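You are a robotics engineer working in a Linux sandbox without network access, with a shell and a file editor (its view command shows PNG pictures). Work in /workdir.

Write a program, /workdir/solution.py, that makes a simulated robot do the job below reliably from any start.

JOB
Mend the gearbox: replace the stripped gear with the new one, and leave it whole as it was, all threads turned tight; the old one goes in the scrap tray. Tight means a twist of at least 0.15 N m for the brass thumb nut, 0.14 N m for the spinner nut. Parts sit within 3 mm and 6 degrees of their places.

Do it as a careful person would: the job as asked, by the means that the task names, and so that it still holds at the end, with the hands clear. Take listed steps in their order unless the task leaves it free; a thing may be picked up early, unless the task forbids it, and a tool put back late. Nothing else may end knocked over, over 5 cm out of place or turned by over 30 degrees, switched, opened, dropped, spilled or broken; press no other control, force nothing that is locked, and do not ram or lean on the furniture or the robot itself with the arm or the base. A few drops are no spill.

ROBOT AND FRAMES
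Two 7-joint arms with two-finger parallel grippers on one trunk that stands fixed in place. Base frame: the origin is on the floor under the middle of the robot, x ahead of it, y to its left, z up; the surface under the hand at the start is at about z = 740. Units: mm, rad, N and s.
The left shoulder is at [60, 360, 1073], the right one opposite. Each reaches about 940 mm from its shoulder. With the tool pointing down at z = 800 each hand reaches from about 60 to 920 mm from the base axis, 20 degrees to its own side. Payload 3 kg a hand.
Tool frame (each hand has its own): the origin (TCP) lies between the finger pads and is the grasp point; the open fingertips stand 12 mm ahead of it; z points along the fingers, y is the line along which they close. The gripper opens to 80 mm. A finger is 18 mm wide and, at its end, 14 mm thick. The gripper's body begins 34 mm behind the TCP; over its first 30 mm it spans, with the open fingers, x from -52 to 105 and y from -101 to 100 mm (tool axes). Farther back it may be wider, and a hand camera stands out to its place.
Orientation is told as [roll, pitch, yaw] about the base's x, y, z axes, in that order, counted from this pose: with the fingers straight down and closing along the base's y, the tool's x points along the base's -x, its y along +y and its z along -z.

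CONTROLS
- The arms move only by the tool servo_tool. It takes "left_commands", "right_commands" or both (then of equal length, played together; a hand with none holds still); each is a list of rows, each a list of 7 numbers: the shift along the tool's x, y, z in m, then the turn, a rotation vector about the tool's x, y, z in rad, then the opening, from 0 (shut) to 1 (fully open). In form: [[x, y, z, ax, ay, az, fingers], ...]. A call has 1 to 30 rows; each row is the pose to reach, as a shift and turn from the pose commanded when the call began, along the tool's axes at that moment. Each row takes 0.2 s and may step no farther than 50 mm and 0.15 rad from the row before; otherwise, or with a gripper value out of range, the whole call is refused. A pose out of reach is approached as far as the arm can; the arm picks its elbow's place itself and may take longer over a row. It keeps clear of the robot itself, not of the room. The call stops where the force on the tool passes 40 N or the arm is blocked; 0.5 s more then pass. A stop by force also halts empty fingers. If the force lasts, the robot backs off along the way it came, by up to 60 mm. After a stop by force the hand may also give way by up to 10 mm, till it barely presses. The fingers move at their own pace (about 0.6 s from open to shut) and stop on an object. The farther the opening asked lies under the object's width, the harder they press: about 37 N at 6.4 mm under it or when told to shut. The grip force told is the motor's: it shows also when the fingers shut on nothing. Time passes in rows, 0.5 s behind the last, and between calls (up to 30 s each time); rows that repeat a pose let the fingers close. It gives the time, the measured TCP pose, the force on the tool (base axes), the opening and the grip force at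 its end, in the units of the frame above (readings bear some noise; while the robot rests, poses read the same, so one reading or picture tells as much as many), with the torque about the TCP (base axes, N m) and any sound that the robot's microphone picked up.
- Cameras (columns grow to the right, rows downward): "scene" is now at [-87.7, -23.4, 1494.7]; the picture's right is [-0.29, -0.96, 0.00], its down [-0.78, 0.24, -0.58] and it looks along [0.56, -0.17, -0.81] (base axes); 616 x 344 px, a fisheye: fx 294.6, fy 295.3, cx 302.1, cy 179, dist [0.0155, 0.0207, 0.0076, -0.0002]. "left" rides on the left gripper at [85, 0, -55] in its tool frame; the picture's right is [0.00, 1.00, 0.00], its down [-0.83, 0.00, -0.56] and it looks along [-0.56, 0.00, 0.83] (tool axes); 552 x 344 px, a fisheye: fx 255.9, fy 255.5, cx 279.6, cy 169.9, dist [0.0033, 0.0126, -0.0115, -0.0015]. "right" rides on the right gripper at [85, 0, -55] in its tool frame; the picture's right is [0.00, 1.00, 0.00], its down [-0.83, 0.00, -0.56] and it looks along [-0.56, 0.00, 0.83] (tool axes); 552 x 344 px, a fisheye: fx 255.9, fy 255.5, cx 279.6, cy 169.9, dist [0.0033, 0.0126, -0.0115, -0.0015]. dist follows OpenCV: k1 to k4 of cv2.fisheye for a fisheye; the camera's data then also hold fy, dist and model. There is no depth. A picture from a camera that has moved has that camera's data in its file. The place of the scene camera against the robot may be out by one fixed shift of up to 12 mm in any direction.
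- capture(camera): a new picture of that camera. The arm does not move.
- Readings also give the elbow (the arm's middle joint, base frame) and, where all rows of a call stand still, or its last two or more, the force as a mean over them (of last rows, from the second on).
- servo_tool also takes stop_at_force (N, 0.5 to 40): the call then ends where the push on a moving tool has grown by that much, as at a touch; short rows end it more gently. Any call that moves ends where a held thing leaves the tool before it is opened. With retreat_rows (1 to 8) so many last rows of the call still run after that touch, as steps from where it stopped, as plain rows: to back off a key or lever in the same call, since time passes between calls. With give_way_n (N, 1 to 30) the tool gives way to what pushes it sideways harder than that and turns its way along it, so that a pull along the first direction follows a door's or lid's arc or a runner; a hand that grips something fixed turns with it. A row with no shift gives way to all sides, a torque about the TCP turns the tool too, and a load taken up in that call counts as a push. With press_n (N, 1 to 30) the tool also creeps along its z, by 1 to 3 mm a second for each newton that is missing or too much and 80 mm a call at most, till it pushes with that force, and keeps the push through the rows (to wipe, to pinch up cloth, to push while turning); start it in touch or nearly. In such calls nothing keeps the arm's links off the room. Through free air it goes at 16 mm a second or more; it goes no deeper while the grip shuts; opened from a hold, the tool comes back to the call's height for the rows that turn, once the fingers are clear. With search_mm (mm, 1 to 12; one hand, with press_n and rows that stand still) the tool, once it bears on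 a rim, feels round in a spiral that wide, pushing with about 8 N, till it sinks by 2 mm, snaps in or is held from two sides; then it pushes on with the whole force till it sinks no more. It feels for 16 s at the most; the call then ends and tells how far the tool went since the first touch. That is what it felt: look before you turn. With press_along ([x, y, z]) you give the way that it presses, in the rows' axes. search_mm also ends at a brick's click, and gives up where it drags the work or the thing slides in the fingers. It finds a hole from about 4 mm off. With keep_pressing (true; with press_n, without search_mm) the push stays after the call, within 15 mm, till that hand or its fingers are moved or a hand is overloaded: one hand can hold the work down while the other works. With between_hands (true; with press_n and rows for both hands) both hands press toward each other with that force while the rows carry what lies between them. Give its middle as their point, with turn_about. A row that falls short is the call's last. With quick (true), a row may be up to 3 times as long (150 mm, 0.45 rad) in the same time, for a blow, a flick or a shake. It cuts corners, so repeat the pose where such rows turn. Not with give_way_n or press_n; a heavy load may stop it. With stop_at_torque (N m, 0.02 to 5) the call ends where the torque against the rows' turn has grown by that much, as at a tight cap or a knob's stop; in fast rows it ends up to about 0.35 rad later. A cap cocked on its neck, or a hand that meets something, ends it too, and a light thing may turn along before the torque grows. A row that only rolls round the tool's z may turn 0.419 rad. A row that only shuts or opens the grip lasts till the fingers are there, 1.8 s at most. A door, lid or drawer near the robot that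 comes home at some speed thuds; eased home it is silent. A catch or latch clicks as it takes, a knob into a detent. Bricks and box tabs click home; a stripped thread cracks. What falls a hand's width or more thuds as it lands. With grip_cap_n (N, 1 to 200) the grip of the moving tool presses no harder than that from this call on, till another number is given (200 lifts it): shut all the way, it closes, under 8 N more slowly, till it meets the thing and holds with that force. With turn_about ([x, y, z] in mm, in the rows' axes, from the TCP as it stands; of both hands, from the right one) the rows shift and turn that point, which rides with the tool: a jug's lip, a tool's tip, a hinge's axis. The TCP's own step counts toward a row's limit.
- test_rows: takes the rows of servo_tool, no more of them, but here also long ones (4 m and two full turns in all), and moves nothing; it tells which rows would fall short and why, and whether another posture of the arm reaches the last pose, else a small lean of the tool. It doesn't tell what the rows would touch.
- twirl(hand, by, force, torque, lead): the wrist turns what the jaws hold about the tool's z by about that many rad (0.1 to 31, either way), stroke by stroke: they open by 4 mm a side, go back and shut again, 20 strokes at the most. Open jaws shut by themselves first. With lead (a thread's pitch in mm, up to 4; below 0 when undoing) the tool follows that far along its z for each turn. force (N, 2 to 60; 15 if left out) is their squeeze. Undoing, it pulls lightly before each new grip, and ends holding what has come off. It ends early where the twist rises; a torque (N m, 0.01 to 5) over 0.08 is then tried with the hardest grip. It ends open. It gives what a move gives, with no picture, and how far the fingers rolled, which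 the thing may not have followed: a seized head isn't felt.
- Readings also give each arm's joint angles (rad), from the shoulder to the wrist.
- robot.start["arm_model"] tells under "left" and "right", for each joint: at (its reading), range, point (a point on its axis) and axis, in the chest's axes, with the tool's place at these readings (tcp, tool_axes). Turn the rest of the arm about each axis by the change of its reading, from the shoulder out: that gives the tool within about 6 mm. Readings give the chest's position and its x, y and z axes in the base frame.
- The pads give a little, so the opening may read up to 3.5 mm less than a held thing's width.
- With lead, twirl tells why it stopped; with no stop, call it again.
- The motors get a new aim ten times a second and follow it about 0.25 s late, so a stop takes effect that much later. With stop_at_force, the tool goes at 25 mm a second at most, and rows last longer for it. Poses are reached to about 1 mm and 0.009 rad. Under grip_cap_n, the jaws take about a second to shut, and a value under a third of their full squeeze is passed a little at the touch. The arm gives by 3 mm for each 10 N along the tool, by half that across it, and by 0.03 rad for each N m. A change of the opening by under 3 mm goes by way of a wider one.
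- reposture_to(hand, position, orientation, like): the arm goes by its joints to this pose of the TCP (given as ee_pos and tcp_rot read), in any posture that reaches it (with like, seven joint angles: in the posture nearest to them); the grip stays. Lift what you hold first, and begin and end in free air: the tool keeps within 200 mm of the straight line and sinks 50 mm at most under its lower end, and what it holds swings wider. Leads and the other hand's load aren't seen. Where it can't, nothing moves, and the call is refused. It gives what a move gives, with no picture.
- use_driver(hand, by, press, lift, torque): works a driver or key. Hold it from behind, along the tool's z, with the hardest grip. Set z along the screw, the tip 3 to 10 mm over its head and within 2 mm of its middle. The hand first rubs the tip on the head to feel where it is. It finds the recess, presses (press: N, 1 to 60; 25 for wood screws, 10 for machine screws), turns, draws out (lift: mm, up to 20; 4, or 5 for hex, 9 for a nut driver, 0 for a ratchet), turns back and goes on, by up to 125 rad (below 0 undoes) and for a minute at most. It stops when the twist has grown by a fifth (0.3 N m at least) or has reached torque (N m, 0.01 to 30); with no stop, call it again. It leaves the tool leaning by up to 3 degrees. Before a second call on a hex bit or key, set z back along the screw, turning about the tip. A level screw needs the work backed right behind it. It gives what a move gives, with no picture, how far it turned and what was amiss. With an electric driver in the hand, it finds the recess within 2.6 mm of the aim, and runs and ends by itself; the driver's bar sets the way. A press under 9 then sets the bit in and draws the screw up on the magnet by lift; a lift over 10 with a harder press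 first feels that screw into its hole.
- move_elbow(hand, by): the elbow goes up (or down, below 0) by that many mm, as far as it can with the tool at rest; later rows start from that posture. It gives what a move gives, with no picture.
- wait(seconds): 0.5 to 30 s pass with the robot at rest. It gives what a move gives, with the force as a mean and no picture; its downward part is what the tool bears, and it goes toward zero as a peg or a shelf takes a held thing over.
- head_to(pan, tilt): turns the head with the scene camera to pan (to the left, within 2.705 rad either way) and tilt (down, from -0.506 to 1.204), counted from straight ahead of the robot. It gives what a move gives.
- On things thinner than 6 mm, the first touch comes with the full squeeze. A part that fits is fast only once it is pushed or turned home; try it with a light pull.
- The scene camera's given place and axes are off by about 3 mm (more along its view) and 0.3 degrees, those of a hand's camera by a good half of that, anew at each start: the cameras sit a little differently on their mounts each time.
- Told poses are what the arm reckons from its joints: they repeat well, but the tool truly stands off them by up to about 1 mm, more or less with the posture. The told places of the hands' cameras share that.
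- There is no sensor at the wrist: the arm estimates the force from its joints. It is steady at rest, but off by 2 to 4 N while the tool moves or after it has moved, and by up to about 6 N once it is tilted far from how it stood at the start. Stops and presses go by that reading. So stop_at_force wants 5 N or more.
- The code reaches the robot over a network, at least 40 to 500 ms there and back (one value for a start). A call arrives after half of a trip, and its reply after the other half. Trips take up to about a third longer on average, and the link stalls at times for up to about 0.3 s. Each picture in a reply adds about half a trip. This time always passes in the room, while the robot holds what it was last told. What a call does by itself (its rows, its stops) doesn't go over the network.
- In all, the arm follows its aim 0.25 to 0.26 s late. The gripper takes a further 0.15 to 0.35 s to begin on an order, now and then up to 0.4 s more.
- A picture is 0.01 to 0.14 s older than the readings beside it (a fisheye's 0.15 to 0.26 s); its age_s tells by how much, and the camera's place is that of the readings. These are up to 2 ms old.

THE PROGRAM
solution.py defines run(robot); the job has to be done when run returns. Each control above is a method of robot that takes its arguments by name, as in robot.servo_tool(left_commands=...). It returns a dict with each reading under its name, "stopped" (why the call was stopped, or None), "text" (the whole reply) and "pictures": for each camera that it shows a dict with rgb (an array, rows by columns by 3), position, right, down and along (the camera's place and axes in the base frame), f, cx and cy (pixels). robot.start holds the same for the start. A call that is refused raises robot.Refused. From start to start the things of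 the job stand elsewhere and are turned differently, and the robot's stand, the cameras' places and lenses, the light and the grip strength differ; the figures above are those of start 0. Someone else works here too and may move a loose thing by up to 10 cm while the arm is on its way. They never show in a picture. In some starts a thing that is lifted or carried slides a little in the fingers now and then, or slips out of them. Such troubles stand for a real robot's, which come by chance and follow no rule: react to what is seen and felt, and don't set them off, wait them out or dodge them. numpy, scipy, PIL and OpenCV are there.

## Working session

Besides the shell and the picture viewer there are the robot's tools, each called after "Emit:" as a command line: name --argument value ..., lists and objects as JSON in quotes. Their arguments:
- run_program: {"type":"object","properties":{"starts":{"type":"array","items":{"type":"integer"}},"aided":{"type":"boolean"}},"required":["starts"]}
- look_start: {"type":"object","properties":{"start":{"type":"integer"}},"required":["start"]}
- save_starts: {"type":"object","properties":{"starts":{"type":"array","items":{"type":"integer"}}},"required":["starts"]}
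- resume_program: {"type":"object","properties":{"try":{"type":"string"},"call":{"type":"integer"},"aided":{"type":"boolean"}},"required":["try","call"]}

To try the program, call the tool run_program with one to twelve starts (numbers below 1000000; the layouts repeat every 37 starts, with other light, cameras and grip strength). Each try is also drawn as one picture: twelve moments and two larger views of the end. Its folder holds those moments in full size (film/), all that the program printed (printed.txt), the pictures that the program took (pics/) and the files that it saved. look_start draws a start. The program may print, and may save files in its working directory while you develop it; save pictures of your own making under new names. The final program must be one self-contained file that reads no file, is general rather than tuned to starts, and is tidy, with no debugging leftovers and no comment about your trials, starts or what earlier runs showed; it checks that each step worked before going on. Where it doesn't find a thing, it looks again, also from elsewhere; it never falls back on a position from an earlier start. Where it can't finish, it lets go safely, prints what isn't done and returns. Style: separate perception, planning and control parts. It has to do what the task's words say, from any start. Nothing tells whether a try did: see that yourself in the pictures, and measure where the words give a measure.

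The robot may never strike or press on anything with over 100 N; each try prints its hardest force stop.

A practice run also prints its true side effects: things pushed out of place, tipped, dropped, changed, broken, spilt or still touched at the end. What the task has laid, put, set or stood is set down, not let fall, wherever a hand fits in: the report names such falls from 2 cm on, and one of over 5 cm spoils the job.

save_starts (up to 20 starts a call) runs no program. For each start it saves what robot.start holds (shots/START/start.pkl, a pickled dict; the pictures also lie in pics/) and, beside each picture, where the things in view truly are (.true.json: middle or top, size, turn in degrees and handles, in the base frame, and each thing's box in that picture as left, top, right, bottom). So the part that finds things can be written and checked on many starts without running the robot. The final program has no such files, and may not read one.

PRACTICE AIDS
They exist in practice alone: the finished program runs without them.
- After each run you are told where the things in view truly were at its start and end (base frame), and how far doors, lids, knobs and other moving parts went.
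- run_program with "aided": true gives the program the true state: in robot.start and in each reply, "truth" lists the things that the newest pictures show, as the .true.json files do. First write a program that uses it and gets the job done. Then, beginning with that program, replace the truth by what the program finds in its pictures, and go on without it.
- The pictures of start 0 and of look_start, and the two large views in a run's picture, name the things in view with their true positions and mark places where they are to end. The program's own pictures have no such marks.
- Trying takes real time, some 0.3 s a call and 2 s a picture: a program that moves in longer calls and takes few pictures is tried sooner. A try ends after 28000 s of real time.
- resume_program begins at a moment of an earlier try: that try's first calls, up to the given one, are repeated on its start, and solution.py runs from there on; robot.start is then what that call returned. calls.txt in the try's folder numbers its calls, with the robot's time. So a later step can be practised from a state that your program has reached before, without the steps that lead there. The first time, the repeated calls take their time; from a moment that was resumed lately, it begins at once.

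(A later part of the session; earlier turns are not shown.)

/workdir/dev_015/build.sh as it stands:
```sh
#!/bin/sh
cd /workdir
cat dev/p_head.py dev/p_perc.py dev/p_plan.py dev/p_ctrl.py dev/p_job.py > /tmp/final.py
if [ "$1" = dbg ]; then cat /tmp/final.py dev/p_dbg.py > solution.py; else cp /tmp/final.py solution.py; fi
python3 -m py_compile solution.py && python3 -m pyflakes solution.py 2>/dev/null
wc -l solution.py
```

```bash
cd /workdir && cat dev/build.sh && wc -l dev/p_*.py && cat dev/p_head.py
```

```text
#!/bin/sh
# build.sh [dbg [p_slip maxrow only]]
cd /workdir
cat dev/p_head.py dev/p_perc.py dev/p_plan.py dev/p_ctrl.py dev/p_job.py > /tmp/final.py
if [ "$1" = dbg ]; then (cat /tmp/final.py dev/p_dbg.py; sed "s/@P@/${2:-0}/; s/@R@/${3:-30}/; s/@O@/${4:-all}/" dev/p_inj.py) > solution.py; else cp /tmp/final.py solution.py; fi
python3 -m py_compile solution.py && python3 -m pyflakes solution.py 2>/dev/null
wc -l solution.py
  184 dev/p_ctrl.py
   46 dev/p_dbg.py
  304 dev/p_head.py
   49 dev/p_inj.py
  579 dev/p_job.py
  325 dev/p_perc.py
  333 dev/p_plan.py
 1820 total
"""Mend the gearbox: strip it down, swap the gear and build it up again.

The model describes the parts and the hand, perception finds things in the hand cameras'
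pictures, planning picks hands, postures, paths and resting places, control moves the hands,
and the job ties the steps together. Lengths are in mm, angles in rad, places in the base frame.
"""
from dataclasses import dataclass, replace
from functools import lru_cache
from itertools import product

import cv2
import numpy as np
from scipy.ndimage import distance_transform_edt, gaussian_filter, map_coordinates, maximum_filter
from scipy.optimize import minimize
from scipy.spatial.transform import Rotation

# ----------------------------------------------------------------------------------------
# Model
# ----------------------------------------------------------------------------------------

TABLE = 740.0
UP = np.array([0.0, 0.0, 1.0])
QUARTER = np.pi / 2
TOOL_DOWN = np.diag([-1.0, 1.0, -1.0])
FULL_OPENING = 80.0
FINGERTIP = 12.0
FINGER_ROOM = 14.0
EMPTY_GRIP = 6.2    # shut fingers read no more than this on the bare shaft


class Trouble(Exception):
    """A step has failed."""


class Lost(Trouble):
    """A thing cannot be found or got at."""


class Mishap(Trouble):
    """A step has failed in a way that a new attempt may put right."""


class Missed(Mishap):
    """The fingers did not get hold of the part."""


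class Slipped(Mishap):
    """The part has left the fingers and lies somewhere near the given thing."""

    def __init__(self, thing):
        super().__init__(f"the {thing.kind.name} slipped out of the fingers")
        self.thing = thing


def heading(angle):
    return np.array([np.cos(angle), np.sin(angle)])


def wrap(angle, period=2 * np.pi):
    return (angle + period / 2) % period - period / 2


def at(xy, z):
    return np.array([xy[0], xy[1], z], float)


def distance(a, b):
    """Distance across the table."""
    return float(np.hypot(a[0] - b[0], a[1] - b[1]))


def spun(points, yaw):
    return Rotation.from_euler("z", yaw).apply(points)


def box(xs, ys, zs):
    return np.array(list(product(xs, ys, zs)), float)


def prism(outline, zs):
    return np.array([(x, y, z) for x, y in outline for z in zs], float)


def drum(radius, zs, centre=(0, 0)):
    return prism(centre + radius * heading(np.arange(32) * np.pi / 16).T, zs)


def cone(*rings):
    return np.vstack([drum(radius, (z,)) for radius, z in rings])


def plate(length, width, corner, zs):
    x, y = length / 2 - corner, width / 2 - corner
    return np.vstack([drum(corner, zs, centre) for centre in product((-x, x), (-y, y))])


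@dataclass(frozen=True, eq=False)
class Kind:
    """A kind of thing. Its own frame lies mid-underside, with x along its length."""
    name: str
    colour: str
    pieces: tuple           # convex solids, each a set of points
    level: float            # the height at which its outline shows best
    round: bool = False
    shown: int = None       # only so many pieces show its colour, the others mirror the ground
    marks: tuple = ()       # flat patches of another colour
    holes: tuple = ()       # in its top: place along x, radius
    width: float = 0.0      # between the pads
    slack: float = 3.5      # by how much the opening may read less
    grip: float = 0.0       # height of the grip over its underside
    depth: float = 0.0      # how far ahead of the TCP that grip lies
    offset: float = 0.0     # how far along the tool's x its middle is held
    turns: tuple = (0, 180)     # degrees from its x at which the hand can stand to grip it
    seat: float = 0.0       # height of its underside in the gearbox
    pitch: float = 0.0
    thread: float = 0.0     # length of thread engaged when it is home
    torque: float = 0.0
    leans: tuple = ()       # degrees about its y at which it can come to rest
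    rolls: tuple = ()       # the same about its x
    lean: float = 0.0
    upside_down: bool = False
    astray: "Kind" = None   # the part that this is, while it lies toppled or in an odd place

    @property
    def part(self):
        return self.astray or self

    @property
    def height(self):
        return max(piece[:, 2].max() for piece in self.pieces)

    @property
    def radius(self):
        return max(np.hypot(piece[:, 0], piece[:, 1]).max() for piece in self.pieces)

    def toppled(self, degrees):
        """This kind fallen over towards its x. It is gripped across its widest ring."""
        ring = max(self.pieces, key=lambda piece: piece[:, 0].max())
        turn = Rotation.from_euler("y", degrees, degrees=True)
        pieces = [turn.apply(piece - ring.mean(axis=0)) for piece in self.pieces]
        middle = -np.vstack(pieces)[:, 2].min()
        return replace(self, pieces=tuple(piece + middle * UP for piece in pieces), round=degrees == 180,
                       shown=self.shown if degrees < 60 else None, width=2 * self.radius,
                       grip=max(middle, 9), depth=7, lean=np.radians(degrees), astray=self)

    def rolled(self, degrees):
        """This kind turned about its length. On edge it is too thin to be gripped."""
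        turn = Rotation.from_euler("x", degrees, degrees=True)
        pieces = [turn.apply(piece - self.height / 2 * UP) for piece in self.pieces]
        middle = -np.vstack(pieces)[:, 2].min()
        return replace(self, pieces=tuple(piece + middle * UP for piece in pieces), upside_down=degrees == 180,
                       turns=self.turns if degrees == 180 else (), astray=self)

    def as_lump(self):
        """This kind as something to be gripped from any side, however wide it then is."""
        width = min(2 * self.radius, FULL_OPENING - FINGER_ROOM)
        return replace(self, round=True, width=width, slack=width - EMPTY_GRIP, lean=0.0)


STUD_OFFSET = 56.0
DECK = 807.0
SHAFT_TOP = 876.0
LEAFLET_SLOPE = 2.0
LEAFLET_HEIGHT = 270.0
BLADE = prism([(8, 3), (40, 15), (75, 12), (95, 6), (100, 0), (95, -5), (75, -7), (40, -7), (8, -3)], (4, 6))

NEW_GEAR = Kind("new gear", "grey", (drum(29, (0, 8)), drum(8, (8, 46))), level=6, round=True,
                width=16, grip=38, seat=808, leans=(119,))
OLD_GEAR = replace(NEW_GEAR, name="stripped gear", colour="tan")
GUARD = Kind("guard", "red", (plate(136, 36, 8, (0, 8)),), level=4,
             holes=((-STUD_OFFSET, 3), (0, 8.8), (STUD_OFFSET, 3)),
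             width=36, grip=10.5, offset=44, seat=822, rolls=(90,))
NUT = Kind("thumb nut", "brass", (drum(11.5, (5, 14)), drum(7.6, (0, 5))), level=9.5, round=True,
           width=23, grip=15, seat=830, pitch=0.8, thread=5.2, torque=0.15, leans=(52, 90, 180))
NUTS = (replace(NUT, name="first thumb nut"), replace(NUT, name="second thumb nut"))
PROPELLER = Kind("propeller", "grey", (drum(9, (0, 10)), BLADE, spun(BLADE, np.pi)), level=5,
                 holes=((0, 3.3),), width=18, grip=13, turns=(0, 180, 90, 270, 45, 135, 225, 315),
                 seat=854, rolls=(180,))
SPINNER = Kind("spinner nut", "grey", (cone((13, 15), (9.5, 23)), cone((9.5, 23), (3, 32)),
                                       drum(13.5, (4, 15)), drum(7, (0, 4))), level=20, round=True, shown=2,
               width=27, grip=14, seat=864, pitch=1.0, thread=6.4, torque=0.14, leans=(32, 90, 115))
TRAY = Kind("scrap tray", "red", (plate(150, 120, 12, (0, 4)),
                                  *(box((-68, 68), (s * 56, s * 60), (0, 28)) for s in (1, -1)),
                                  *(box((s * 71, s * 75), (-53, 53), (0, 28)) for s in (1, -1))), level=20)
BOARD = Kind("parts board", "tan", (box((-125, 125), (-85, 85), (0, 9)), drum(6, (0, 24), (95, 0)),
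                                    *(box((-5, 35), (s * 32, s * 40), (0, 17)) for s in (1, -1))), level=6)
STAND = Kind("gearbox", "blue", (box((-85, 85), (-50, 50), (0, 9)), box((-68, 68), (-21, 21), (0, DECK - TABLE)),
                                 box((-22, 22), (-48, -21), (0, 18)), drum(8, (60, 77), (35, 0)),
                                 drum(3, (60, SHAFT_TOP - TABLE)),
                                 *(drum(radius, (60, top), (s * STUD_OFFSET, 0))
                                   for radius, top in ((7, 82), (2.5, 97)) for s in (1, -1))), level=5,
             marks=(box((-45, 45), (31, 46), (9,)), *(drum(5, (11,), xy) for xy in product((-73, 73), (-38, 38)))))

STRIP_ORDER = (SPINNER, PROPELLER, *NUTS, GUARD)
BUILD_ORDER = (NEW_GEAR, GUARD, *NUTS, PROPELLER, SPINNER)


@dataclass(frozen=True, eq=False)
class Thing:
    """Something of a known kind at a place."""
    kind: Kind
    pos: np.ndarray
    yaw: float = 0.0

    @property
    def pieces(self):
        return [self.pos + spun(piece, self.yaw) for piece in self.kind.pieces]

    @property
    def marks(self):
        return [self.pos + spun(mark, self.yaw) for mark in self.kind.marks]

    def point(self, along, across=0.0, up=0.0):
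        return self.pos + spun([along, across, up], self.yaw)


def seated(part, stand):
    """The part at its place in the gearbox."""
    along = {NUTS[0]: STUD_OFFSET, NUTS[1]: -STUD_OFFSET}.get(part, 0)
    return Thing(part, at(stand.point(along), part.seat), stand.yaw)


@dataclass(frozen=True, eq=False)
class Pose:
    """A tool pose, with the angles that the robot tells, but not wrapped."""
    pos: np.ndarray
    yaw: float = 0.0
    pitch: float = 0.0
    roll: float = 0.0

    @property
    def angles(self):
        return np.array([self.yaw, self.pitch, self.roll])

    @property
    def leans(self):
        return bool(self.pitch or self.roll)

    @property
    def axes(self):
        return Rotation.from_euler("xyz", self.angles[::-1]).as_matrix() @ TOOL_DOWN

    def to_base(self, points):
        return self.pos + points @ self.axes.T

    def to_tool(self, points):
        return (points - self.pos) @ self.axes

    def shifted(self, by):
        return replace(self, pos=self.pos + by)

    def turned(self, by):
        return replace(self, yaw=self.yaw + by)

    def at_height(self, z):
        return replace(self, pos=at(self.pos, z))

    def over(self, xy):
        return replace(self, pos=at(xy, self.pos[2]))

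    def line_to(self, end, step=40.0):
        """Poses along a straight move, each within one row's reach of the one before."""
        shift, swing = end.pos - self.pos, end.angles - self.angles
        length, turn = np.linalg.norm(shift), np.abs(swing).sum()
        count = max(length / step, turn / 0.14)
        if not (self.leans or end.leans):
            count = min(count, max(length / 0.5, turn / 0.41))      # rows that only roll may turn farther
        shares = np.linspace(0, 1, max(1, int(np.ceil(count - 1e-6))) + 1)[1:-1]
        return [Pose(self.pos + s * shift, *(self.angles + s * swing)) for s in shares] + [end]


@dataclass(frozen=True)
class Load:
    """A part in the fingers, told by how it and the hand stood when it was lifted."""
    thing: Thing
    pose: Pose

    @property
    def kind(self):
        return self.thing.kind

    def pieces(self, pose):
        return [pose.to_base(self.pose.to_tool(piece)) for piece in self.thing.pieces]

    def hang(self, pose):
        """How far it reaches down from the TCP."""
        return pose.pos[2] - np.vstack(self.pieces(pose))[:, 2].min()

    def yaw(self, pose):
        return self.thing.yaw + pose.yaw - self.pose.yaw


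def finger_boxes(opening):
    """The fingers as ranges of x, y and z in the tool frame."""
    half = opening / 2
    return [((-10, 10), (s * half, s * (half + thickness)), zs) for s in (1, -1)
            for thickness, zs in ((15, (-5, 12)), (22, (-16, -5)), (29, (-34, -16)))]


BODY_BOXES = [((-22, 22), (-102, 102), (-44, -32)), ((-33, 33), (-102, 102), (-110, -42)),
              ((-42, 0), (-40, 40), (-46, -38)), ((-52, 0), (-40, 40), (-110, -45)),
              ((62, 75), (-25, 25), (-50, -38)), ((62, 94), (-25, 25), (-62, -49)),
              ((62, 107), (-25, 25), (-110, -62)), ((-55, 62), (-55, 55), (-150, -70)),
              ((-70, 70), (-70, 70), (-260, -150))]
```

```bash
cd /workdir && cat dev/p_perc.py
```

```text
# ----------------------------------------------------------------------------------------
# Perception
# ----------------------------------------------------------------------------------------

CAMERA_PLACE = np.array([85.0, 0.0, -55.0])
CAMERA_AXES = np.array([[0, 1, 0], [-0.8271, 0, -0.5621], [-0.5621, 0, 0.8271]])
IMAGE_CIRCLE = 275.0
PALM_ROW = 120.0
GLARE = 238

# log(red / green) and log(blue / green), counted from the colour of the mat
COLOURS = {"mat": (0.0, 0.0), "blue": (-0.02, 0.2), "grey": (0.22, -0.08), "tan": (0.47, -0.47),
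           "brass": (0.55, -1.1), "red": (1.05, -0.18)}
GOOD_LIKENESS = 0.58
FAIR_LIKENESS = 0.45
FAINT_LIKENESS = 0.25


def project(picture, rays):
    """Fisheye pixels of rays given in the camera's axes."""
    off_axis = np.maximum(np.hypot(rays[..., 0], rays[..., 1]), 1e-9)
    angle = np.arctan2(off_axis, rays[..., 2])
    bent = angle * np.polyval([*picture["dist"][::-1], 1], np.minimum(angle, 1.3) ** 2)
    return (rays[..., :2] * (bent / off_axis)[..., None] * [picture["f"], picture["fy"]]
            + [picture["cx"], picture["cy"]])


def log_colours(picture, blur):
    return np.log(gaussian_filter(picture["rgb"].astype(np.float32), (blur, blur, 0)) + 4)


def chroma(picture):
    logs = log_colours(picture, 0.9)
    return logs[..., [0, 2]] - logs[..., [1]]


def mat_colour(picture):
    """The commonest greenish colour, which serves as the camera's white balance."""
    colours = chroma(picture)[picture["rgb"].max(axis=2) > 50]
    colours = colours[colours[:, 0] <= np.percentile(colours[:, 0], 25)]
    return np.median(colours, axis=0)


def mount_error(picture, opening):
    """How far the camera sits off its told place (tool axes), from the outline of the pads."""
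    inner, outer = opening / 2, opening / 2 + 9.5
    edges = [((9, outer, -2.3), (9, outer, 7.7), (0, 1, 0)),
             ((9, inner + 2.5, 9.7), (9, outer - 1.5, 9.7), (0, 0, 1)),
             ((7, outer, -4.3), (-8.3, outer, -4.3), (0, 1, 0)),
             ((-10.3, inner + 2, -4.3), (-10.3, outer - 2, -4.3), (-1, 0, 0))]
    points, outward = [], []
    for (start, end, out), mirror in product(edges, ((1, 1, 1), (1, -1, 1))):
        line = np.linspace(start, end, 8) * mirror - CAMERA_PLACE
        first, last, beside = project(picture, np.array(
            [line[0], line[-1], line[0] + 0.1 * np.multiply(out, mirror)]) @ CAMERA_AXES.T)
        normal = (last - first)[::-1] * (1, -1) / np.linalg.norm(last - first)
        points.extend(line)
        outward.extend([normal * np.sign(normal @ (beside - first))] * len(line))
    points, outward = np.array(points), np.array(outward)
    grey = gaussian_filter(picture["rgb"].mean(axis=2), 0.7)

    def contrast(errors, gap):
        pixels = project(picture, (points - errors[..., None, :]) @ CAMERA_AXES.T)
        return [map_coordinates(grey, np.moveaxis(pixels + side * gap * outward, -1, 0)[::-1], order=1)
                for side in (1, -1)]

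    grid = np.array(list(product(np.arange(-6, 6.1, 0.75), repeat=3)))
    bright, dark = np.sqrt(contrast(grid, 2.0))
    rough = grid[np.clip(bright - dark, -2, 2).mean(axis=1).argmax()]
    weights = 1 / np.maximum(np.subtract(*contrast(rough, 3.0)), 25)
    return minimize(lambda error: -np.subtract(*contrast(error, 1.0)) @ weights, rough, method="Nelder-Mead",
                    options={"initial_simplex": rough + np.vstack([np.zeros(3), 0.5 * np.eye(3)]),
                             "xatol": 0.02}).x


class Grid:
    """A square raster on the table, with rows along y and columns along x."""

    def __init__(self, centre, half, cell):
        self.cell, self.size = cell, 2 * int(np.ceil(half / cell)) + 1
        self.corner = np.array(centre[:2], float) - cell * (self.size // 2)

    def points(self, z):
        xs, ys = np.meshgrid(*(self.corner[:, None] + self.cell * np.arange(self.size)))
        return np.stack([xs, ys, np.full_like(xs, z)], axis=-1)

    def cells(self, points):
        return (points[..., :2] - self.corner) / self.cell

    def blank(self):
        return np.zeros((self.size, self.size), np.uint8)

    def read(self, raster, points):
        cells = np.clip(np.round(self.cells(points)).astype(int), 0, self.size - 1)
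        return raster[cells[..., 1], cells[..., 0]]

    def within(self, reach, centre):
        return np.linalg.norm(self.points(centre[2]) - centre, axis=-1) <= reach


BENCH = Grid((600, 0), 750, 3.0)


def fill_hull(mask, points):
    cv2.fillConvexPoly(mask, cv2.convexHull(np.round(points * 16).astype(np.int32)), 1, shift=4)
    return mask


def hull_of(mask):
    blank = np.zeros(mask.shape, np.uint8)
    return fill_hull(blank, np.argwhere(mask)[:, ::-1]) if mask.any() else blank


def patches(mask):
    """The connected parts of a mask of the bench that are larger than a hand."""
    count, labels, stats, _ = cv2.connectedComponentsWithStats(mask.astype(np.uint8))
    return [labels == i for i in range(1, count) if stats[i, cv2.CC_STAT_AREA] * BENCH.cell ** 2 > 120 ** 2]


def pieces_of(things):
    return [piece for thing in things for piece in thing.pieces]


def disc(radius):
    return cv2.getStructuringElement(cv2.MORPH_ELLIPSE, (2 * int(round(radius)) + 1,) * 2)


def grown(mask, by):
    """A mask of the bench, grown by that many mm."""
    return cv2.dilate(mask.astype(np.uint8), disc(by / BENCH.cell)) > 0


class View:
    """A picture of a hand camera, sorted into colours; what the hand hides counts as unseen."""

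    def __init__(self, picture, error, mat, hiding):
        self.picture = picture
        self.axes = np.array([picture["right"], picture["down"], picture["along"]])
        self.eye = picture["position"] + self.axes.T @ CAMERA_AXES @ error
        gaps = chroma(picture)[:, :, None] - mat - np.array(list(COLOURS.values()))
        self.colours = np.square(gaps).sum(axis=-1).argmin(axis=-1)
        rows, columns = np.indices(self.colours.shape) - np.reshape([picture["cy"], picture["cx"]], (2, 1, 1))
        self.seen = (np.hypot(rows, columns) < IMAGE_CIRCLE) & (rows < PALM_ROW) & ~self.covered_by(hiding)

    def pixels(self, points):
        return project(self.picture, (points - self.eye) @ self.axes.T)

    def covered_by(self, pieces):
        mask = np.zeros(self.colours.shape, np.uint8)
        for piece in pieces:
            fill_hull(mask, self.pixels(piece))
        return cv2.dilate(mask, disc(5)) > 0

    def confine(self, table):
        """Count whatever is seen beyond the table as unseen."""
        rim = max(cv2.findContours(table.astype(np.uint8), cv2.RETR_EXTERNAL, cv2.CHAIN_APPROX_NONE)[0], key=len)
        rim = self.pixels(prism(BENCH.corner + BENCH.cell * rim[:, 0], (TABLE,)))
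        self.seen &= cv2.fillPoly(np.zeros(self.seen.shape, np.uint8), [np.round(rim).astype(np.int32)], 1) > 0

    def showing(self, colour):
        return self.seen & (self.colours == list(COLOURS).index(colour))

    def flatten(self, image, grid, z):
        """The image laid onto the level plane at height z."""
        pixels = self.pixels(grid.points(z)).astype(np.float32)
        return cv2.remap(image.astype(np.float32), pixels[..., 0], pixels[..., 1], cv2.INTER_LINEAR)

    def pixel_size(self, thing):
        return float(max(np.linalg.norm(thing.pos - self.eye) / self.picture["f"], thing.kind.radius / 120))

    def evidence(self, guess, others):
        """1 where the guess's colour shows, -1 where it does not, 0 where glare or other things leave it open."""
        colour, pieces, z = guess.kind.colour, pieces_of(others), guess.pos[2] + guess.kind.level
        alike = pieces_of(other for other in others if other.kind.colour == colour)
        if colour != "red":     # the other colours are easily mistaken
            alike += [piece for piece in pieces if piece[:, 2].max() > guess.pos[2] + 3]
            alike += [mark for other in others for mark in other.marks]
        hiding = [np.maximum(piece, (-np.inf, -np.inf, z)) for piece in pieces if piece[:, 2].max() > z]
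        clear = self.seen & ~self.covered_by(hiding) & (self.picture["rgb"][..., 1] < GLARE)
        return np.where(self.showing(colour), ~self.covered_by(alike), -1 * clear)

    def sharpened(self, evidence):
        """The evidence with its borders put where the picture is half way between the two sides."""
        showing = (evidence > 0).astype(np.uint8)
        core, ground = cv2.erode(showing, disc(1)) > 0, cv2.dilate(showing, disc(4)) == 0
        if not core.any():
            return evidence
        image = gaussian_filter(self.picture["rgb"].astype(np.float32), (0.5, 0.5, 0))
        inner, outer = (image[tuple(distance_transform_edt(~side, return_indices=True)[1])]
                        for side in (core, ground))
        share = ((image - outer) * (inner - outer)).sum(axis=-1) / (np.square(inner - outer).sum(axis=-1) + 1)
        return np.where(core | ground | (evidence == 0), evidence, np.clip(2 * share - 1, -1, 1))

    def outline(self, thing, cell, border, in_perspective=True):
        """The thing's outline on its level, and the grid that it is drawn on."""
        z = thing.pos[2] + thing.kind.level
        pieces = thing.pieces[:thing.kind.shown]
        if in_perspective:
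            pieces = [self.eye + (piece - self.eye) * (z - self.eye[2]) / (piece[:, 2:] - self.eye[2])
                      for piece in pieces]
        grid = Grid(thing.pos, np.abs(np.vstack(pieces) - thing.pos)[:, :2].max() + border, cell)
        shape = grid.blank()
        for piece in pieces:
            fill_hull(shape, grid.cells(piece))
        return shape, grid

    def fit(self, evidence, guess, reach, turns, cell, softness, in_perspective=True, allowed=None):
        """The place and turn within reach at which the outline suits the evidence best."""
        grid = Grid(guess.pos, reach + 1.5 * guess.kind.radius + 6 * softness, cell)
        flat = self.flatten(evidence, grid, guess.pos[2] + guess.kind.level)
        flat = np.subtract(*(cv2.GaussianBlur(flat, (0, 0), k * softness / cell) for k in (1, 2.5)))
        places = grid.points(guess.pos[2])
        within = grid.within(reach, guess.pos) & (allowed is None or BENCH.read(allowed, places))
        if not within.any():
            return None
        fits = []
        for turn in (0,) if guess.kind.round else np.radians(turns):
            shape, _ = self.outline(replace(guess, yaw=guess.yaw + turn), cell, cell, in_perspective)
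            scores = cv2.filter2D(flat, -1, shape / shape.sum())[within]
            fits.append((scores.max(), Thing(guess.kind, places[within][scores.argmax()], guess.yaw + turn)))
        return best(fits)[1]

    def likeness(self, evidence, thing):
        """1 if the thing's colour fills its outline and is absent around it, 0 if nothing differs."""
        pixel = self.pixel_size(thing)
        shape, grid = self.outline(thing, pixel, 10 * pixel)
        flat = self.flatten(evidence, grid, thing.pos[2] + thing.kind.level)
        around = cv2.dilate(shape, disc(8)) > cv2.dilate(shape, disc(3))
        inside, outside = (part.mean() / max(np.abs(part).mean(), 0.6)
                           for part in (flat[cv2.erode(shape, disc(1)) > 0], flat[around]))
        return float(inside - outside) / 2 if (flat[shape > 0] > 0).mean() > 0.2 else 0.0

    def find(self, guess, reach, others=(), allowed=None):
        """The likeness and the best match for the guess's kind at its height within reach."""
        evidence = self.evidence(guess, others)
        cell = float(np.clip(guess.kind.radius / 15, 1, 4))
        thing = self.fit(evidence, guess, reach, range(-90, 90, 6), cell, 2 * cell + 2, False, allowed)
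        if thing is None:
            return 0.0, guess
        pixel = self.pixel_size(thing)
        thing = self.fit(evidence, thing, 8 + 6 * pixel, range(-8, 9, 2), pixel, 2.5 * pixel)
        thing = self.fit(evidence, thing, 3 * pixel, np.arange(-1.5, 1.6, 0.5), pixel / 2, 2.5 * pixel)
        return self.likeness(evidence, thing), thing

    def centred_on_holes(self, thing):
        """The thing moved so that the holes in its top lie on the dark spots seen there."""
        grid = Grid(thing.pos, max(abs(along) + radius for along, radius in thing.kind.holes) + 10, 0.2)
        places = grid.points(thing.pos[2])
        pattern = np.zeros(places.shape[:2], np.float32)
        for along, radius in thing.kind.holes:
            beyond = np.linalg.norm(places - thing.point(along), axis=-1) - radius
            hole, rim = (-2.5 < beyond) & (beyond < 0), (0 < beyond) & (beyond < 2.5)
            pattern += (rim / rim.sum() - hole / hole.sum()) / len(thing.kind.holes)
        light = self.flatten(log_colours(self.picture, 0.6)[..., 0], grid, thing.pos[2] + thing.kind.height)
        near = grid.within(6, thing.pos)
        scores = cv2.filter2D(light, -1, pattern)[near]
        return replace(thing, pos=places[near][scores.argmax()]) if scores.max() > 0.2 else thing

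    def on_bench(self, mask):
        return self.flatten(mask, BENCH, TABLE) > 0.5

    def paper(self, ignoring):
        """Where on the bench something bright and colourless is seen."""
        green = self.picture["rgb"][..., 1]
        bright = green > np.median(green[self.showing("mat")])
        return self.on_bench(self.showing("grey") & bright & ~self.covered_by(pieces_of(ignoring)))


class Camera:
    """A hand camera, calibrated on a picture of the bench that it took with open fingers."""

    def __init__(self, picture, opening):
        self.error, self.mat = mount_error(picture, opening), mat_colour(picture)

    def view(self, picture, hiding):
        return View(picture, self.error, self.mat, hiding)


def best(matches):
    return max(matches, key=lambda match: match[0])


def attitudes(views, guess, allowed, others):
    """For each attitude of the part, the score and the place that suit views from all round best."""
    part, cell = guess.kind, max(0.6, guess.kind.radius / 40)
    evidence = [view.sharpened(view.evidence(guess, others)) for view in views]

    def match(thing, reach, turns):
        grid = Grid(thing.pos, reach + part.radius + 1.3 * part.height, cell)
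        flats = [view.flatten(image, grid, thing.pos[2] + part.level) for view, image in zip(views, evidence)]
        places = grid.points(thing.pos[2])
        within = grid.within(reach, thing.pos) & BENCH.read(allowed, places)
        for turn in (0,) if thing.kind.round else np.radians(turns):
            turned = replace(thing, yaw=thing.yaw + turn)
            scores = sum(cv2.filter2D(flat, -1, view.outline(turned, cell, cell)[0].astype(np.float32))
                         for view, flat in zip(views, flats)) + np.where(within, 0, -np.inf)
            yield scores.max(), replace(turned, pos=places.reshape(-1, 3)[scores.argmax()])

    for kind in (part, *map(part.toppled, part.leans), *map(part.rolled, part.rolls)):
        _, thing = best(match(replace(guess, kind=kind), 30, range(0, 360, 15) if kind.lean else (-10, 0, 10)))
        yield best(match(thing, 6, range(-9, 10, 3)))


def recognise(views, guesses, others):
    """The likeness and the pose of the part near one of the guesses, each with where it may lie."""
    _, thing = best(match for guess, allowed in guesses for match in attitudes(views, guess, allowed, others))
    return np.mean(sorted(view.likeness(view.evidence(thing, others), thing) for view in views)[1:]), thing


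def find_mat(views):
    """Where the bench is bare, small stains aside."""
    mat = np.any([view.on_bench(view.showing("mat")) for view in views], axis=0)
    mat = max(patches(mat), key=np.sum, default=mat).astype(np.uint8)
    return cv2.morphologyEx(mat, cv2.MORPH_CLOSE, disc(4)) > 0


def find_leaflets(views, mat, ignoring):
    """Where large sheets of paper stand on the bench."""
    table, sheets = cv2.erode(hull_of(mat), disc(5)), BENCH.blank()
    paper = np.any([view.paper(ignoring) for view in views], axis=0) & ~mat
    for patch in patches(cv2.morphologyEx(table * paper, cv2.MORPH_OPEN, disc(2))):
        sheets |= hull_of(patch)
    return sheets > 0
```

```bash
cd /workdir && cat dev/p_plan.py
```

```text
# ----------------------------------------------------------------------------------------
# Planning
# ----------------------------------------------------------------------------------------

TRAVEL_HEIGHT = SHAFT_TOP + NEW_GEAR.grip + 14
CARRY_HEIGHT = TABLE + NEW_GEAR.height + 3
PORCH = 135.0
HIGHER_GRIP = 5.5
DRAG_OPENING = 4.0
ARM_LENGTH = 712.0
UPPER_ARM, FOREARM = 326.6, 392.8
WRIST_BACKBEND = 0.24
TILTS = np.radians([0, *(sign * tilt for tilt in (10, 14, 17, 20, 25, 30, 35) for sign in (-1, 1)), -37, 45, 52, 56])
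BOARD_SLOTS = {SPINNER: (-102, 0), NUTS[0]: (-104, 60), NUTS[1]: (-104, -60),
               PROPELLER: (-40, 0), GUARD: (17, 22)}


@dataclass(frozen=True)
class Arm:
    """What an arm can reach. Its side is 1 for the left one and -1 for the right one."""
    side: int
    shoulder: tuple

    def azimuth(self, xy):
        return float(np.arctan2(xy[1] - self.shoulder[1], xy[0] - self.shoulder[0]))

    def yaw_range(self, xy, outward=3.2):
        """The yaws at a place that keep the last joint off its limits."""
        return sorted(self.azimuth(xy) + self.side * np.array([-outward, 1.5]))

    def nearest_yaw(self, xy, yaw, period=2 * np.pi):
        """Of the yaws that come to the same, the one that suits the wrist best."""
        middle = np.mean(self.yaw_range(xy))
        return float(middle + wrap(yaw - middle, period))

    def easy_yaw(self, thing):
        """The yaw that suits the wrist for looking at the thing or gripping it."""
        if thing.kind.round or not thing.kind.width:
            return self.azimuth(thing.pos)
        return self.nearest_yaw(thing.pos, thing.yaw, np.pi)

    def reaches(self, pose):
        """Leaning far towards the shoulder does not count, as it brings the wrist down."""
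        along = pose.axes[:, 2]
        back = pose.pos - 207 * along - self.shoulder
        aside = back - (back @ along) * along
        wrist = back - 88 * aside / np.linalg.norm(aside)
        span = np.linalg.norm(wrist)
        low, high = self.yaw_range(pose.pos, outward=2.4 if pose.pitch > 0.7 else 3.2)
        if span > ARM_LENGTH or not low <= pose.yaw <= high:
            return False
        bend = np.arccos((FOREARM ** 2 + span ** 2 - UPPER_ARM ** 2) / (2 * FOREARM * span))
        tool_outward = np.arctan2(along[:2] @ heading(self.azimuth(pose.pos)), -along[2])
        return tool_outward < np.arccos(-wrist[2] / span) - bend + WRIST_BACKBEND

    def turning_place(self, start, end):
        """Where the hand can turn from the one pose's attitude to the other's."""
        place = min(start.pos, end.pos, key=lambda pos: distance(pos, self.shoulder))[:2]
        if start.leans or end.leans:
            free_reach = ARM_LENGTH - 100 * max(abs(start.pitch), abs(end.pitch)) ** 2
            return place - max(0.0, distance(place, self.shoulder) - free_reach) * heading(self.azimuth(place))
        return place

    def lookout(self, forward=0.0, outward=0.0):
        """A high pose from which the camera overlooks the bench."""
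        return Pose(np.add(self.shoulder, (570 + forward, self.side * (outward - 140), 55)))

    def rest(self):
        """A pose out of the other arm's way."""
        return self.lookout(-160, 260)


@dataclass(frozen=True)
class Hold:
    """A way to hold a part. To centre it, the hand grips it twice, crosswise."""
    arm: Arm
    pitch: float = 0.0
    centred: bool = False
    turn: float = 0.0       # from the part's x

    @property
    def plain(self):
        """Whether the fingers close across the part's length."""
        return abs(np.sin(self.turn)) < 0.3

    @property
    def sweep(self):
        return -self.arm.side * QUARTER * self.centred

    def serves_as(self, other):
        return self.plain and replace(self, centred=self.centred and other.centred, turn=other.turn) == other

    def righting(self, lean):
        """The hold for setting the part down with as much of its lean taken out as can be."""
        pitch = np.clip(self.pitch - lean * np.cos(self.turn), min(TILTS), max(TILTS))
        return replace(self, pitch=float(pitch), centred=False)


def ways_to_hold(kind, arms):
    turns = np.radians(kind.turns[:1] if kind.round else kind.turns)
    holds = [Hold(arm, pitch, turn=turn) for pitch, turn, arm in product(TILTS, turns, arms)]
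    return [hold for hold in holds if hold.plain or not hold.pitch]


def shell(ranges):
    """Points on the surface of a box."""
    points = box(*(np.linspace(low, high, int(abs(high - low) / 8) + 2) for low, high in ranges))
    return points[((points == points.min(axis=0)) | (points == points.max(axis=0))).any(axis=1)]


@lru_cache
def hand_points(opening):
    return np.vstack([shell(ranges) for ranges in finger_boxes(opening) + BODY_BOXES])


class Terrain:
    """The heights of all that stands on the bench; the leaflets lean back from their foot."""

    def __init__(self, things, leaflets):
        depth = np.maximum.accumulate(leaflets, axis=1).cumsum(axis=1) * BENCH.cell
        self.heights = TABLE + np.minimum(LEAFLET_SLOPE * depth, LEAFLET_HEIGHT)
        for piece in pieces_of(things):
            top = fill_hull(BENCH.blank(), BENCH.cells(piece)) * piece[:, 2].max()
            self.heights = np.maximum(self.heights, top)
        self.padded = maximum_filter(self.heights, 3)

    def settled(self, thing, spread=0.7):
        """The thing at the height of what lies under its foot."""
        foot = thing.pos + spread * (thing.pieces[0] - thing.pos)
        support = self.heights[fill_hull(BENCH.blank(), BENCH.cells(foot)) > 0].max(initial=TABLE)
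        return replace(thing, pos=at(thing.pos, support))

    def ledges(self, thing):
        """The thing at each height near it on which it may be resting, with where there is room for it."""
        levels = np.unique(self.heights[BENCH.within(thing.kind.radius + 10, thing.pos)])
        solid = cv2.morphologyEx(self.heights, cv2.MORPH_OPEN, disc(2))     # all but pins and thin walls
        for z in levels[(np.diff(levels, prepend=0) > 2.5) & (np.abs(levels - thing.pos[2]) < 30)]:
            borne = grown(np.abs(self.heights - z) < 3, 0.6 * thing.kind.radius)
            yield replace(thing, pos=at(thing.pos, z)), borne & ~grown(solid > z + 3, 0.35 * thing.kind.width)

    def hides(self, thing, eye):
        line = np.linspace(thing.point(0, up=thing.kind.height), eye, 60)[6:]
        return (BENCH.read(self.heights, line) > line[:, 2]).any()

    def lowest(self, pose, opening, margin=0.0):
        """The lowest TCP height at which the hand, so placed and turned, is still clear."""
        points = hand_points(opening) @ pose.axes.T
        places = [pose.pos + at(margin * heading(k * QUARTER), 0) for k in range(4 if margin else 1)]
        return max((BENCH.read(self.padded, place + points) - points[:, 2]).max() for place in places)


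def grip_pose(thing, yaw, pitch=0.0):
    pose = Pose(thing.pos + at(thing.kind.offset * heading(yaw), thing.kind.grip), yaw, pitch)
    return pose.shifted(-thing.kind.depth * pose.axes[:, 2])


def plan_grip(hold, thing, terrain):
    """The pose with the most room for gripping or setting down the thing in this way, or None."""
    arm = hold.arm
    if thing.kind.round:
        yaws = arm.easy_yaw(thing) + np.radians(sorted(range(-180, 181, 10), key=abs))
    else:
        yaws = [arm.nearest_yaw(thing.pos, thing.yaw + hold.turn)]

    def raise_needed(pose, margin):
        return 1 - pose.pos[2] + max(terrain.lowest(pose.turned(turn), thing.kind.width + FINGER_ROOM, margin)
                                     for turn in np.linspace(0, hold.sweep, 7 if hold.sweep else 1))

    poses = [grip_pose(thing, yaw, hold.pitch) for yaw in yaws]
    poses = [pose for pose in poses if arm.reaches(pose) and arm.reaches(pose.turned(hold.sweep))
             and raise_needed(pose, 0) < HIGHER_GRIP]
    for allowed, margin, pose in product((1.5, HIGHER_GRIP), (12, 6, 0), poses):
        higher = raise_needed(pose, margin)
        if higher < allowed:
            return pose.shifted((max(higher, 0) if hold.plain or thing.kind.round else HIGHER_GRIP) * UP)
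    return None


def plan_hold(holds, thing, terrain):
    """The first of the holds that can be had, or None; for a toppled thing, the one that rights it most."""
    holds = sorted(holds, key=lambda hold: -round(abs(hold.righting(thing.kind.lean).pitch - hold.pitch), 3))
    return next((hold for hold in holds if plan_grip(hold, thing, terrain)), None)


def drag_ways(thing, stand, terrain):
    """Ways to slide the thing without lifting it, each with the spot along it to press on."""
    if distance(thing.pos, stand.pos) < 8:      # it hangs on the shaft, so it can only swing round
        turns = np.linspace(0, wrap(stand.yaw + QUARTER - thing.yaw, np.pi), 8)
        yield from product([[replace(thing, yaw=thing.yaw + turn) for turn in turns]], (44, -44))
    elif thing.pos[2] < TABLE + 20:
        spots = np.array([0] if thing.kind.round else [0, 0.85, -0.85]) * thing.kind.radius
        highest = max(thing.pos[2], terrain.settled(thing, spread=0.85).pos[2]) + 3
        for spot, length, angle in product(spots, (40, 70, 110), (180, 135, 225, 90, 270, 45, 315, 0)):
            shift = at(length * heading(np.radians(angle)), 0)
            way = [replace(thing, pos=thing.pos + share * shift) for share in np.linspace(0, 1, 12)]
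            if all(terrain.settled(step, spread=1).pos[2] < highest for step in way[3:]):
                yield way[:-1] + [terrain.settled(way[-1])], spot


def plan_drag(arms, thing, stand, table, terrain):
    """An arm, the poses in which it slides the thing to where it can be gripped, and the result.

    What stands on edge falls flat on the way.
    """
    near_edge, kind = grown(~table, 40), thing.kind if thing.kind.turns else thing.kind.part
    holds = [hold for hold in ways_to_hold(kind, arms) if not hold.pitch or kind.lean]
    for way, spot in drag_ways(thing, stand, terrain):
        result = replace(way[-1], kind=kind)
        if BENCH.read(near_edge, result.pos) or not plan_hold(holds, result, terrain):
            continue
        for pitch, arm, yaw in product(TILTS, arms, np.radians(range(0, 360, 15))):
            attitude = Pose(np.zeros(3), arm.nearest_yaw(thing.pos, yaw), pitch)
            tips = [step.point(spot, up=thing.kind.height + 9 * abs(np.sin(pitch))) for step in way]
            poses = [attitude.shifted(tip - FINGERTIP * attitude.axes[:, 2]) for tip in tips]
            if all(arm.reaches(pose) and terrain.lowest(pose, DRAG_OPENING) < pose.pos[2] + 1 for pose in poses):
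                return arm, poses, result
    raise Lost(f"neither hand can get at the {thing.kind.name}")


def plan_carry(arm, load, start, goal, stand, terrain):
    """Poses that take the load to above the goal, low enough that a slip does no harm.

    The gearbox is left and approached from the front, the shortest way across it.
    """
    pivot = stand.point(0, PORCH)
    if (min(distance(start.pos, stand.pos), distance(goal.pos, stand.pos)) > PORCH - 5
            or distance(pivot, arm.shoulder) > ARM_LENGTH):
        pivot = arm.turning_place(start, goal)
    path = [start]
    for corner in (start.over(pivot), goal.over(pivot), goal):
        path += path[-1].line_to(corner.at_height(start.pos[2]), step=30)
    corners = np.vstack(load.kind.pieces)
    bulk = load.thing.pos + spun(shell(zip(corners.min(axis=0), corners.max(axis=0))), load.thing.yaw)
    points = np.vstack([hand_points(load.kind.width), load.pose.to_tool(bulk)])
    floor = np.maximum(maximum_filter(terrain.heights, footprint=disc(5)) + 8, CARRY_HEIGHT)
    needs = []
    for pose in path:
        placed = pose.to_base(points)
        needs.append(pose.pos[2] + (BENCH.read(floor, placed) - placed[:, 2]).max())
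    heights = maximum_filter(needs, 3)
    first = start.at_height(max(heights[0], start.pos[2]))
    return [first, first] + [pose.at_height(z) for pose, z in zip(path[1:], heights[1:])]


def plan_slot(hold, part, board, terrain):
    """The part as it will lie on the parts board, or None. The board's free end faces the robot."""
    board = replace(board, yaw=wrap(board.yaw, np.pi))
    place = board.point(*BOARD_SLOTS[part])
    slot = Thing(part, place, hold.arm.nearest_yaw(place, board.yaw + QUARTER, np.pi))
    slot = Terrain([board], BENCH.blank()).settled(slot)
    is_free = terrain.settled(slot, spread=1.2).pos[2] <= slot.pos[2]
    return slot if is_free and plan_grip(hold, slot, terrain) else None


def plan_tray_place(hold, part, tray, terrain):
    """The part as it will stand in the tray when held in this way, or None."""
    for along, across in product((0, -26, 26), (0, -13, 13)):
        thing = Thing(part, tray.point(along, across, up=4))
        if plan_grip(hold, thing, terrain):
            return thing
    return None


def in_tray(thing, tray):
    along, across, _ = np.abs(spun(thing.pos - tray.pos, -tray.yaw))
    return along < 48 and across < 33


def free_room(part, places, yaw, mat, terrain):
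    """How much bare mat would be left around the part at each of the places."""
    room = distance_transform_edt(mat & (terrain.heights <= TABLE), BENCH.cell)
    half_width = np.vstack(part.pieces)[:, 1].max()
    spine = spun(np.outer(np.linspace(-1, 1, 9), (part.radius - half_width, 0, 0)), yaw)
    return BENCH.read(room, places[..., None, :] + spine).min(axis=-1) - half_width


def plan_free_place(part, holds, near, mat, terrain):
    """The part as it will stand on the bare mat at a place that suits all the holds."""
    places, options = BENCH.points(TABLE)[::5, ::5], []
    elbow_room = distance_transform_edt(terrain.heights < DECK, BENCH.cell)[::5, ::5]
    for yaw in [0.0] if part.round else np.radians(range(-90, 270, 45)):
        room = free_room(part, places, yaw, mat, terrain)
        costs = (np.linalg.norm(places - at(near, TABLE), axis=-1)
                 - 6 * np.minimum(room, 50) - 4 * np.minimum(elbow_room, 130))
        options += zip(costs[room > 12], (Thing(part, place, yaw) for place in places[room > 12]))
    for _, thing in sorted(options, key=lambda option: option[0]):
        if all(distance(thing.pos, hold.arm.shoulder) < ARM_LENGTH + 50 and plan_grip(hold, thing, terrain)
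               for hold in holds):
            return thing
    raise Trouble(f"there is no free place for the {part.name}")


def plan_turnover(arm):
    """Where the arm shows the propeller to the other one, and that one's poses to a blade and through the turn."""
    side = arm.side
    showing = Pose(np.add(arm.shoulder, (560, -300 * side, -155)), -side * QUARTER)
    blade = Pose(showing.pos + (0, -80 * side, PROPELLER.level - PROPELLER.grip), roll=side * QUARTER)
    ready = blade.shifted((0, -70 * side, 0))
    return showing, [ready.shifted((-60, -100 * side, 120)), ready, blade], replace(blade, pitch=np.pi)


def plan_look(arm, pose, terrain):
    """The nearest upright pose that the arm reaches and that is clear of the terrain."""
    pose = Pose(pose.pos, pose.yaw)
    for _ in range(60):
        pose = replace(pose, yaw=float(np.clip(pose.yaw, *arm.yaw_range(pose.pos))))
        raised = pose.at_height(max(pose.pos[2], terrain.lowest(pose, FULL_OPENING, 12) + 15))
        if arm.reaches(raised):
            return raised
        pose = pose.shifted(at(-10 * heading(arm.azimuth(pose.pos)), 0))
    return arm.lookout()


def viewpoints(arm, thing, terrain):
    """Poses to look for the thing from, each with how far from its last place to search."""
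    above = Pose(at(thing.pos, TRAVEL_HEIGHT), arm.easy_yaw(thing))
    yield plan_look(arm, above, terrain), 130
    crosswise = above.turned(arm.side * (QUARTER if arm.side * above.yaw < -0.8 else -QUARTER))
    yield plan_look(arm, crosswise, terrain), 130
    for k, turn in product(range(4), (0, -arm.side * np.pi)):
        around = above.shifted(at(140 * heading(k * QUARTER), 50))
        yield plan_look(arm, replace(around, yaw=arm.azimuth(around.pos) + turn), terrain), 300
    yield arm.lookout(), 600


def slant_viewpoints(arm, thing, terrain):
    """Poses close to the thing that show it slantwise from three sides."""
    height = min(2 * thing.kind.radius + 45, 130)
    poses = [plan_look(arm, Pose(thing.pos + at((47 - 0.85 * height) * heading(yaw), height), yaw), terrain)
             for yaw in arm.azimuth(thing.pos) + arm.side * np.array([1.2, -0.9, -3.0, 0.15, -1.95])]
    return sorted(poses, key=lambda pose: terrain.hides(thing, pose.to_base(CAMERA_PLACE)))[:3]
```

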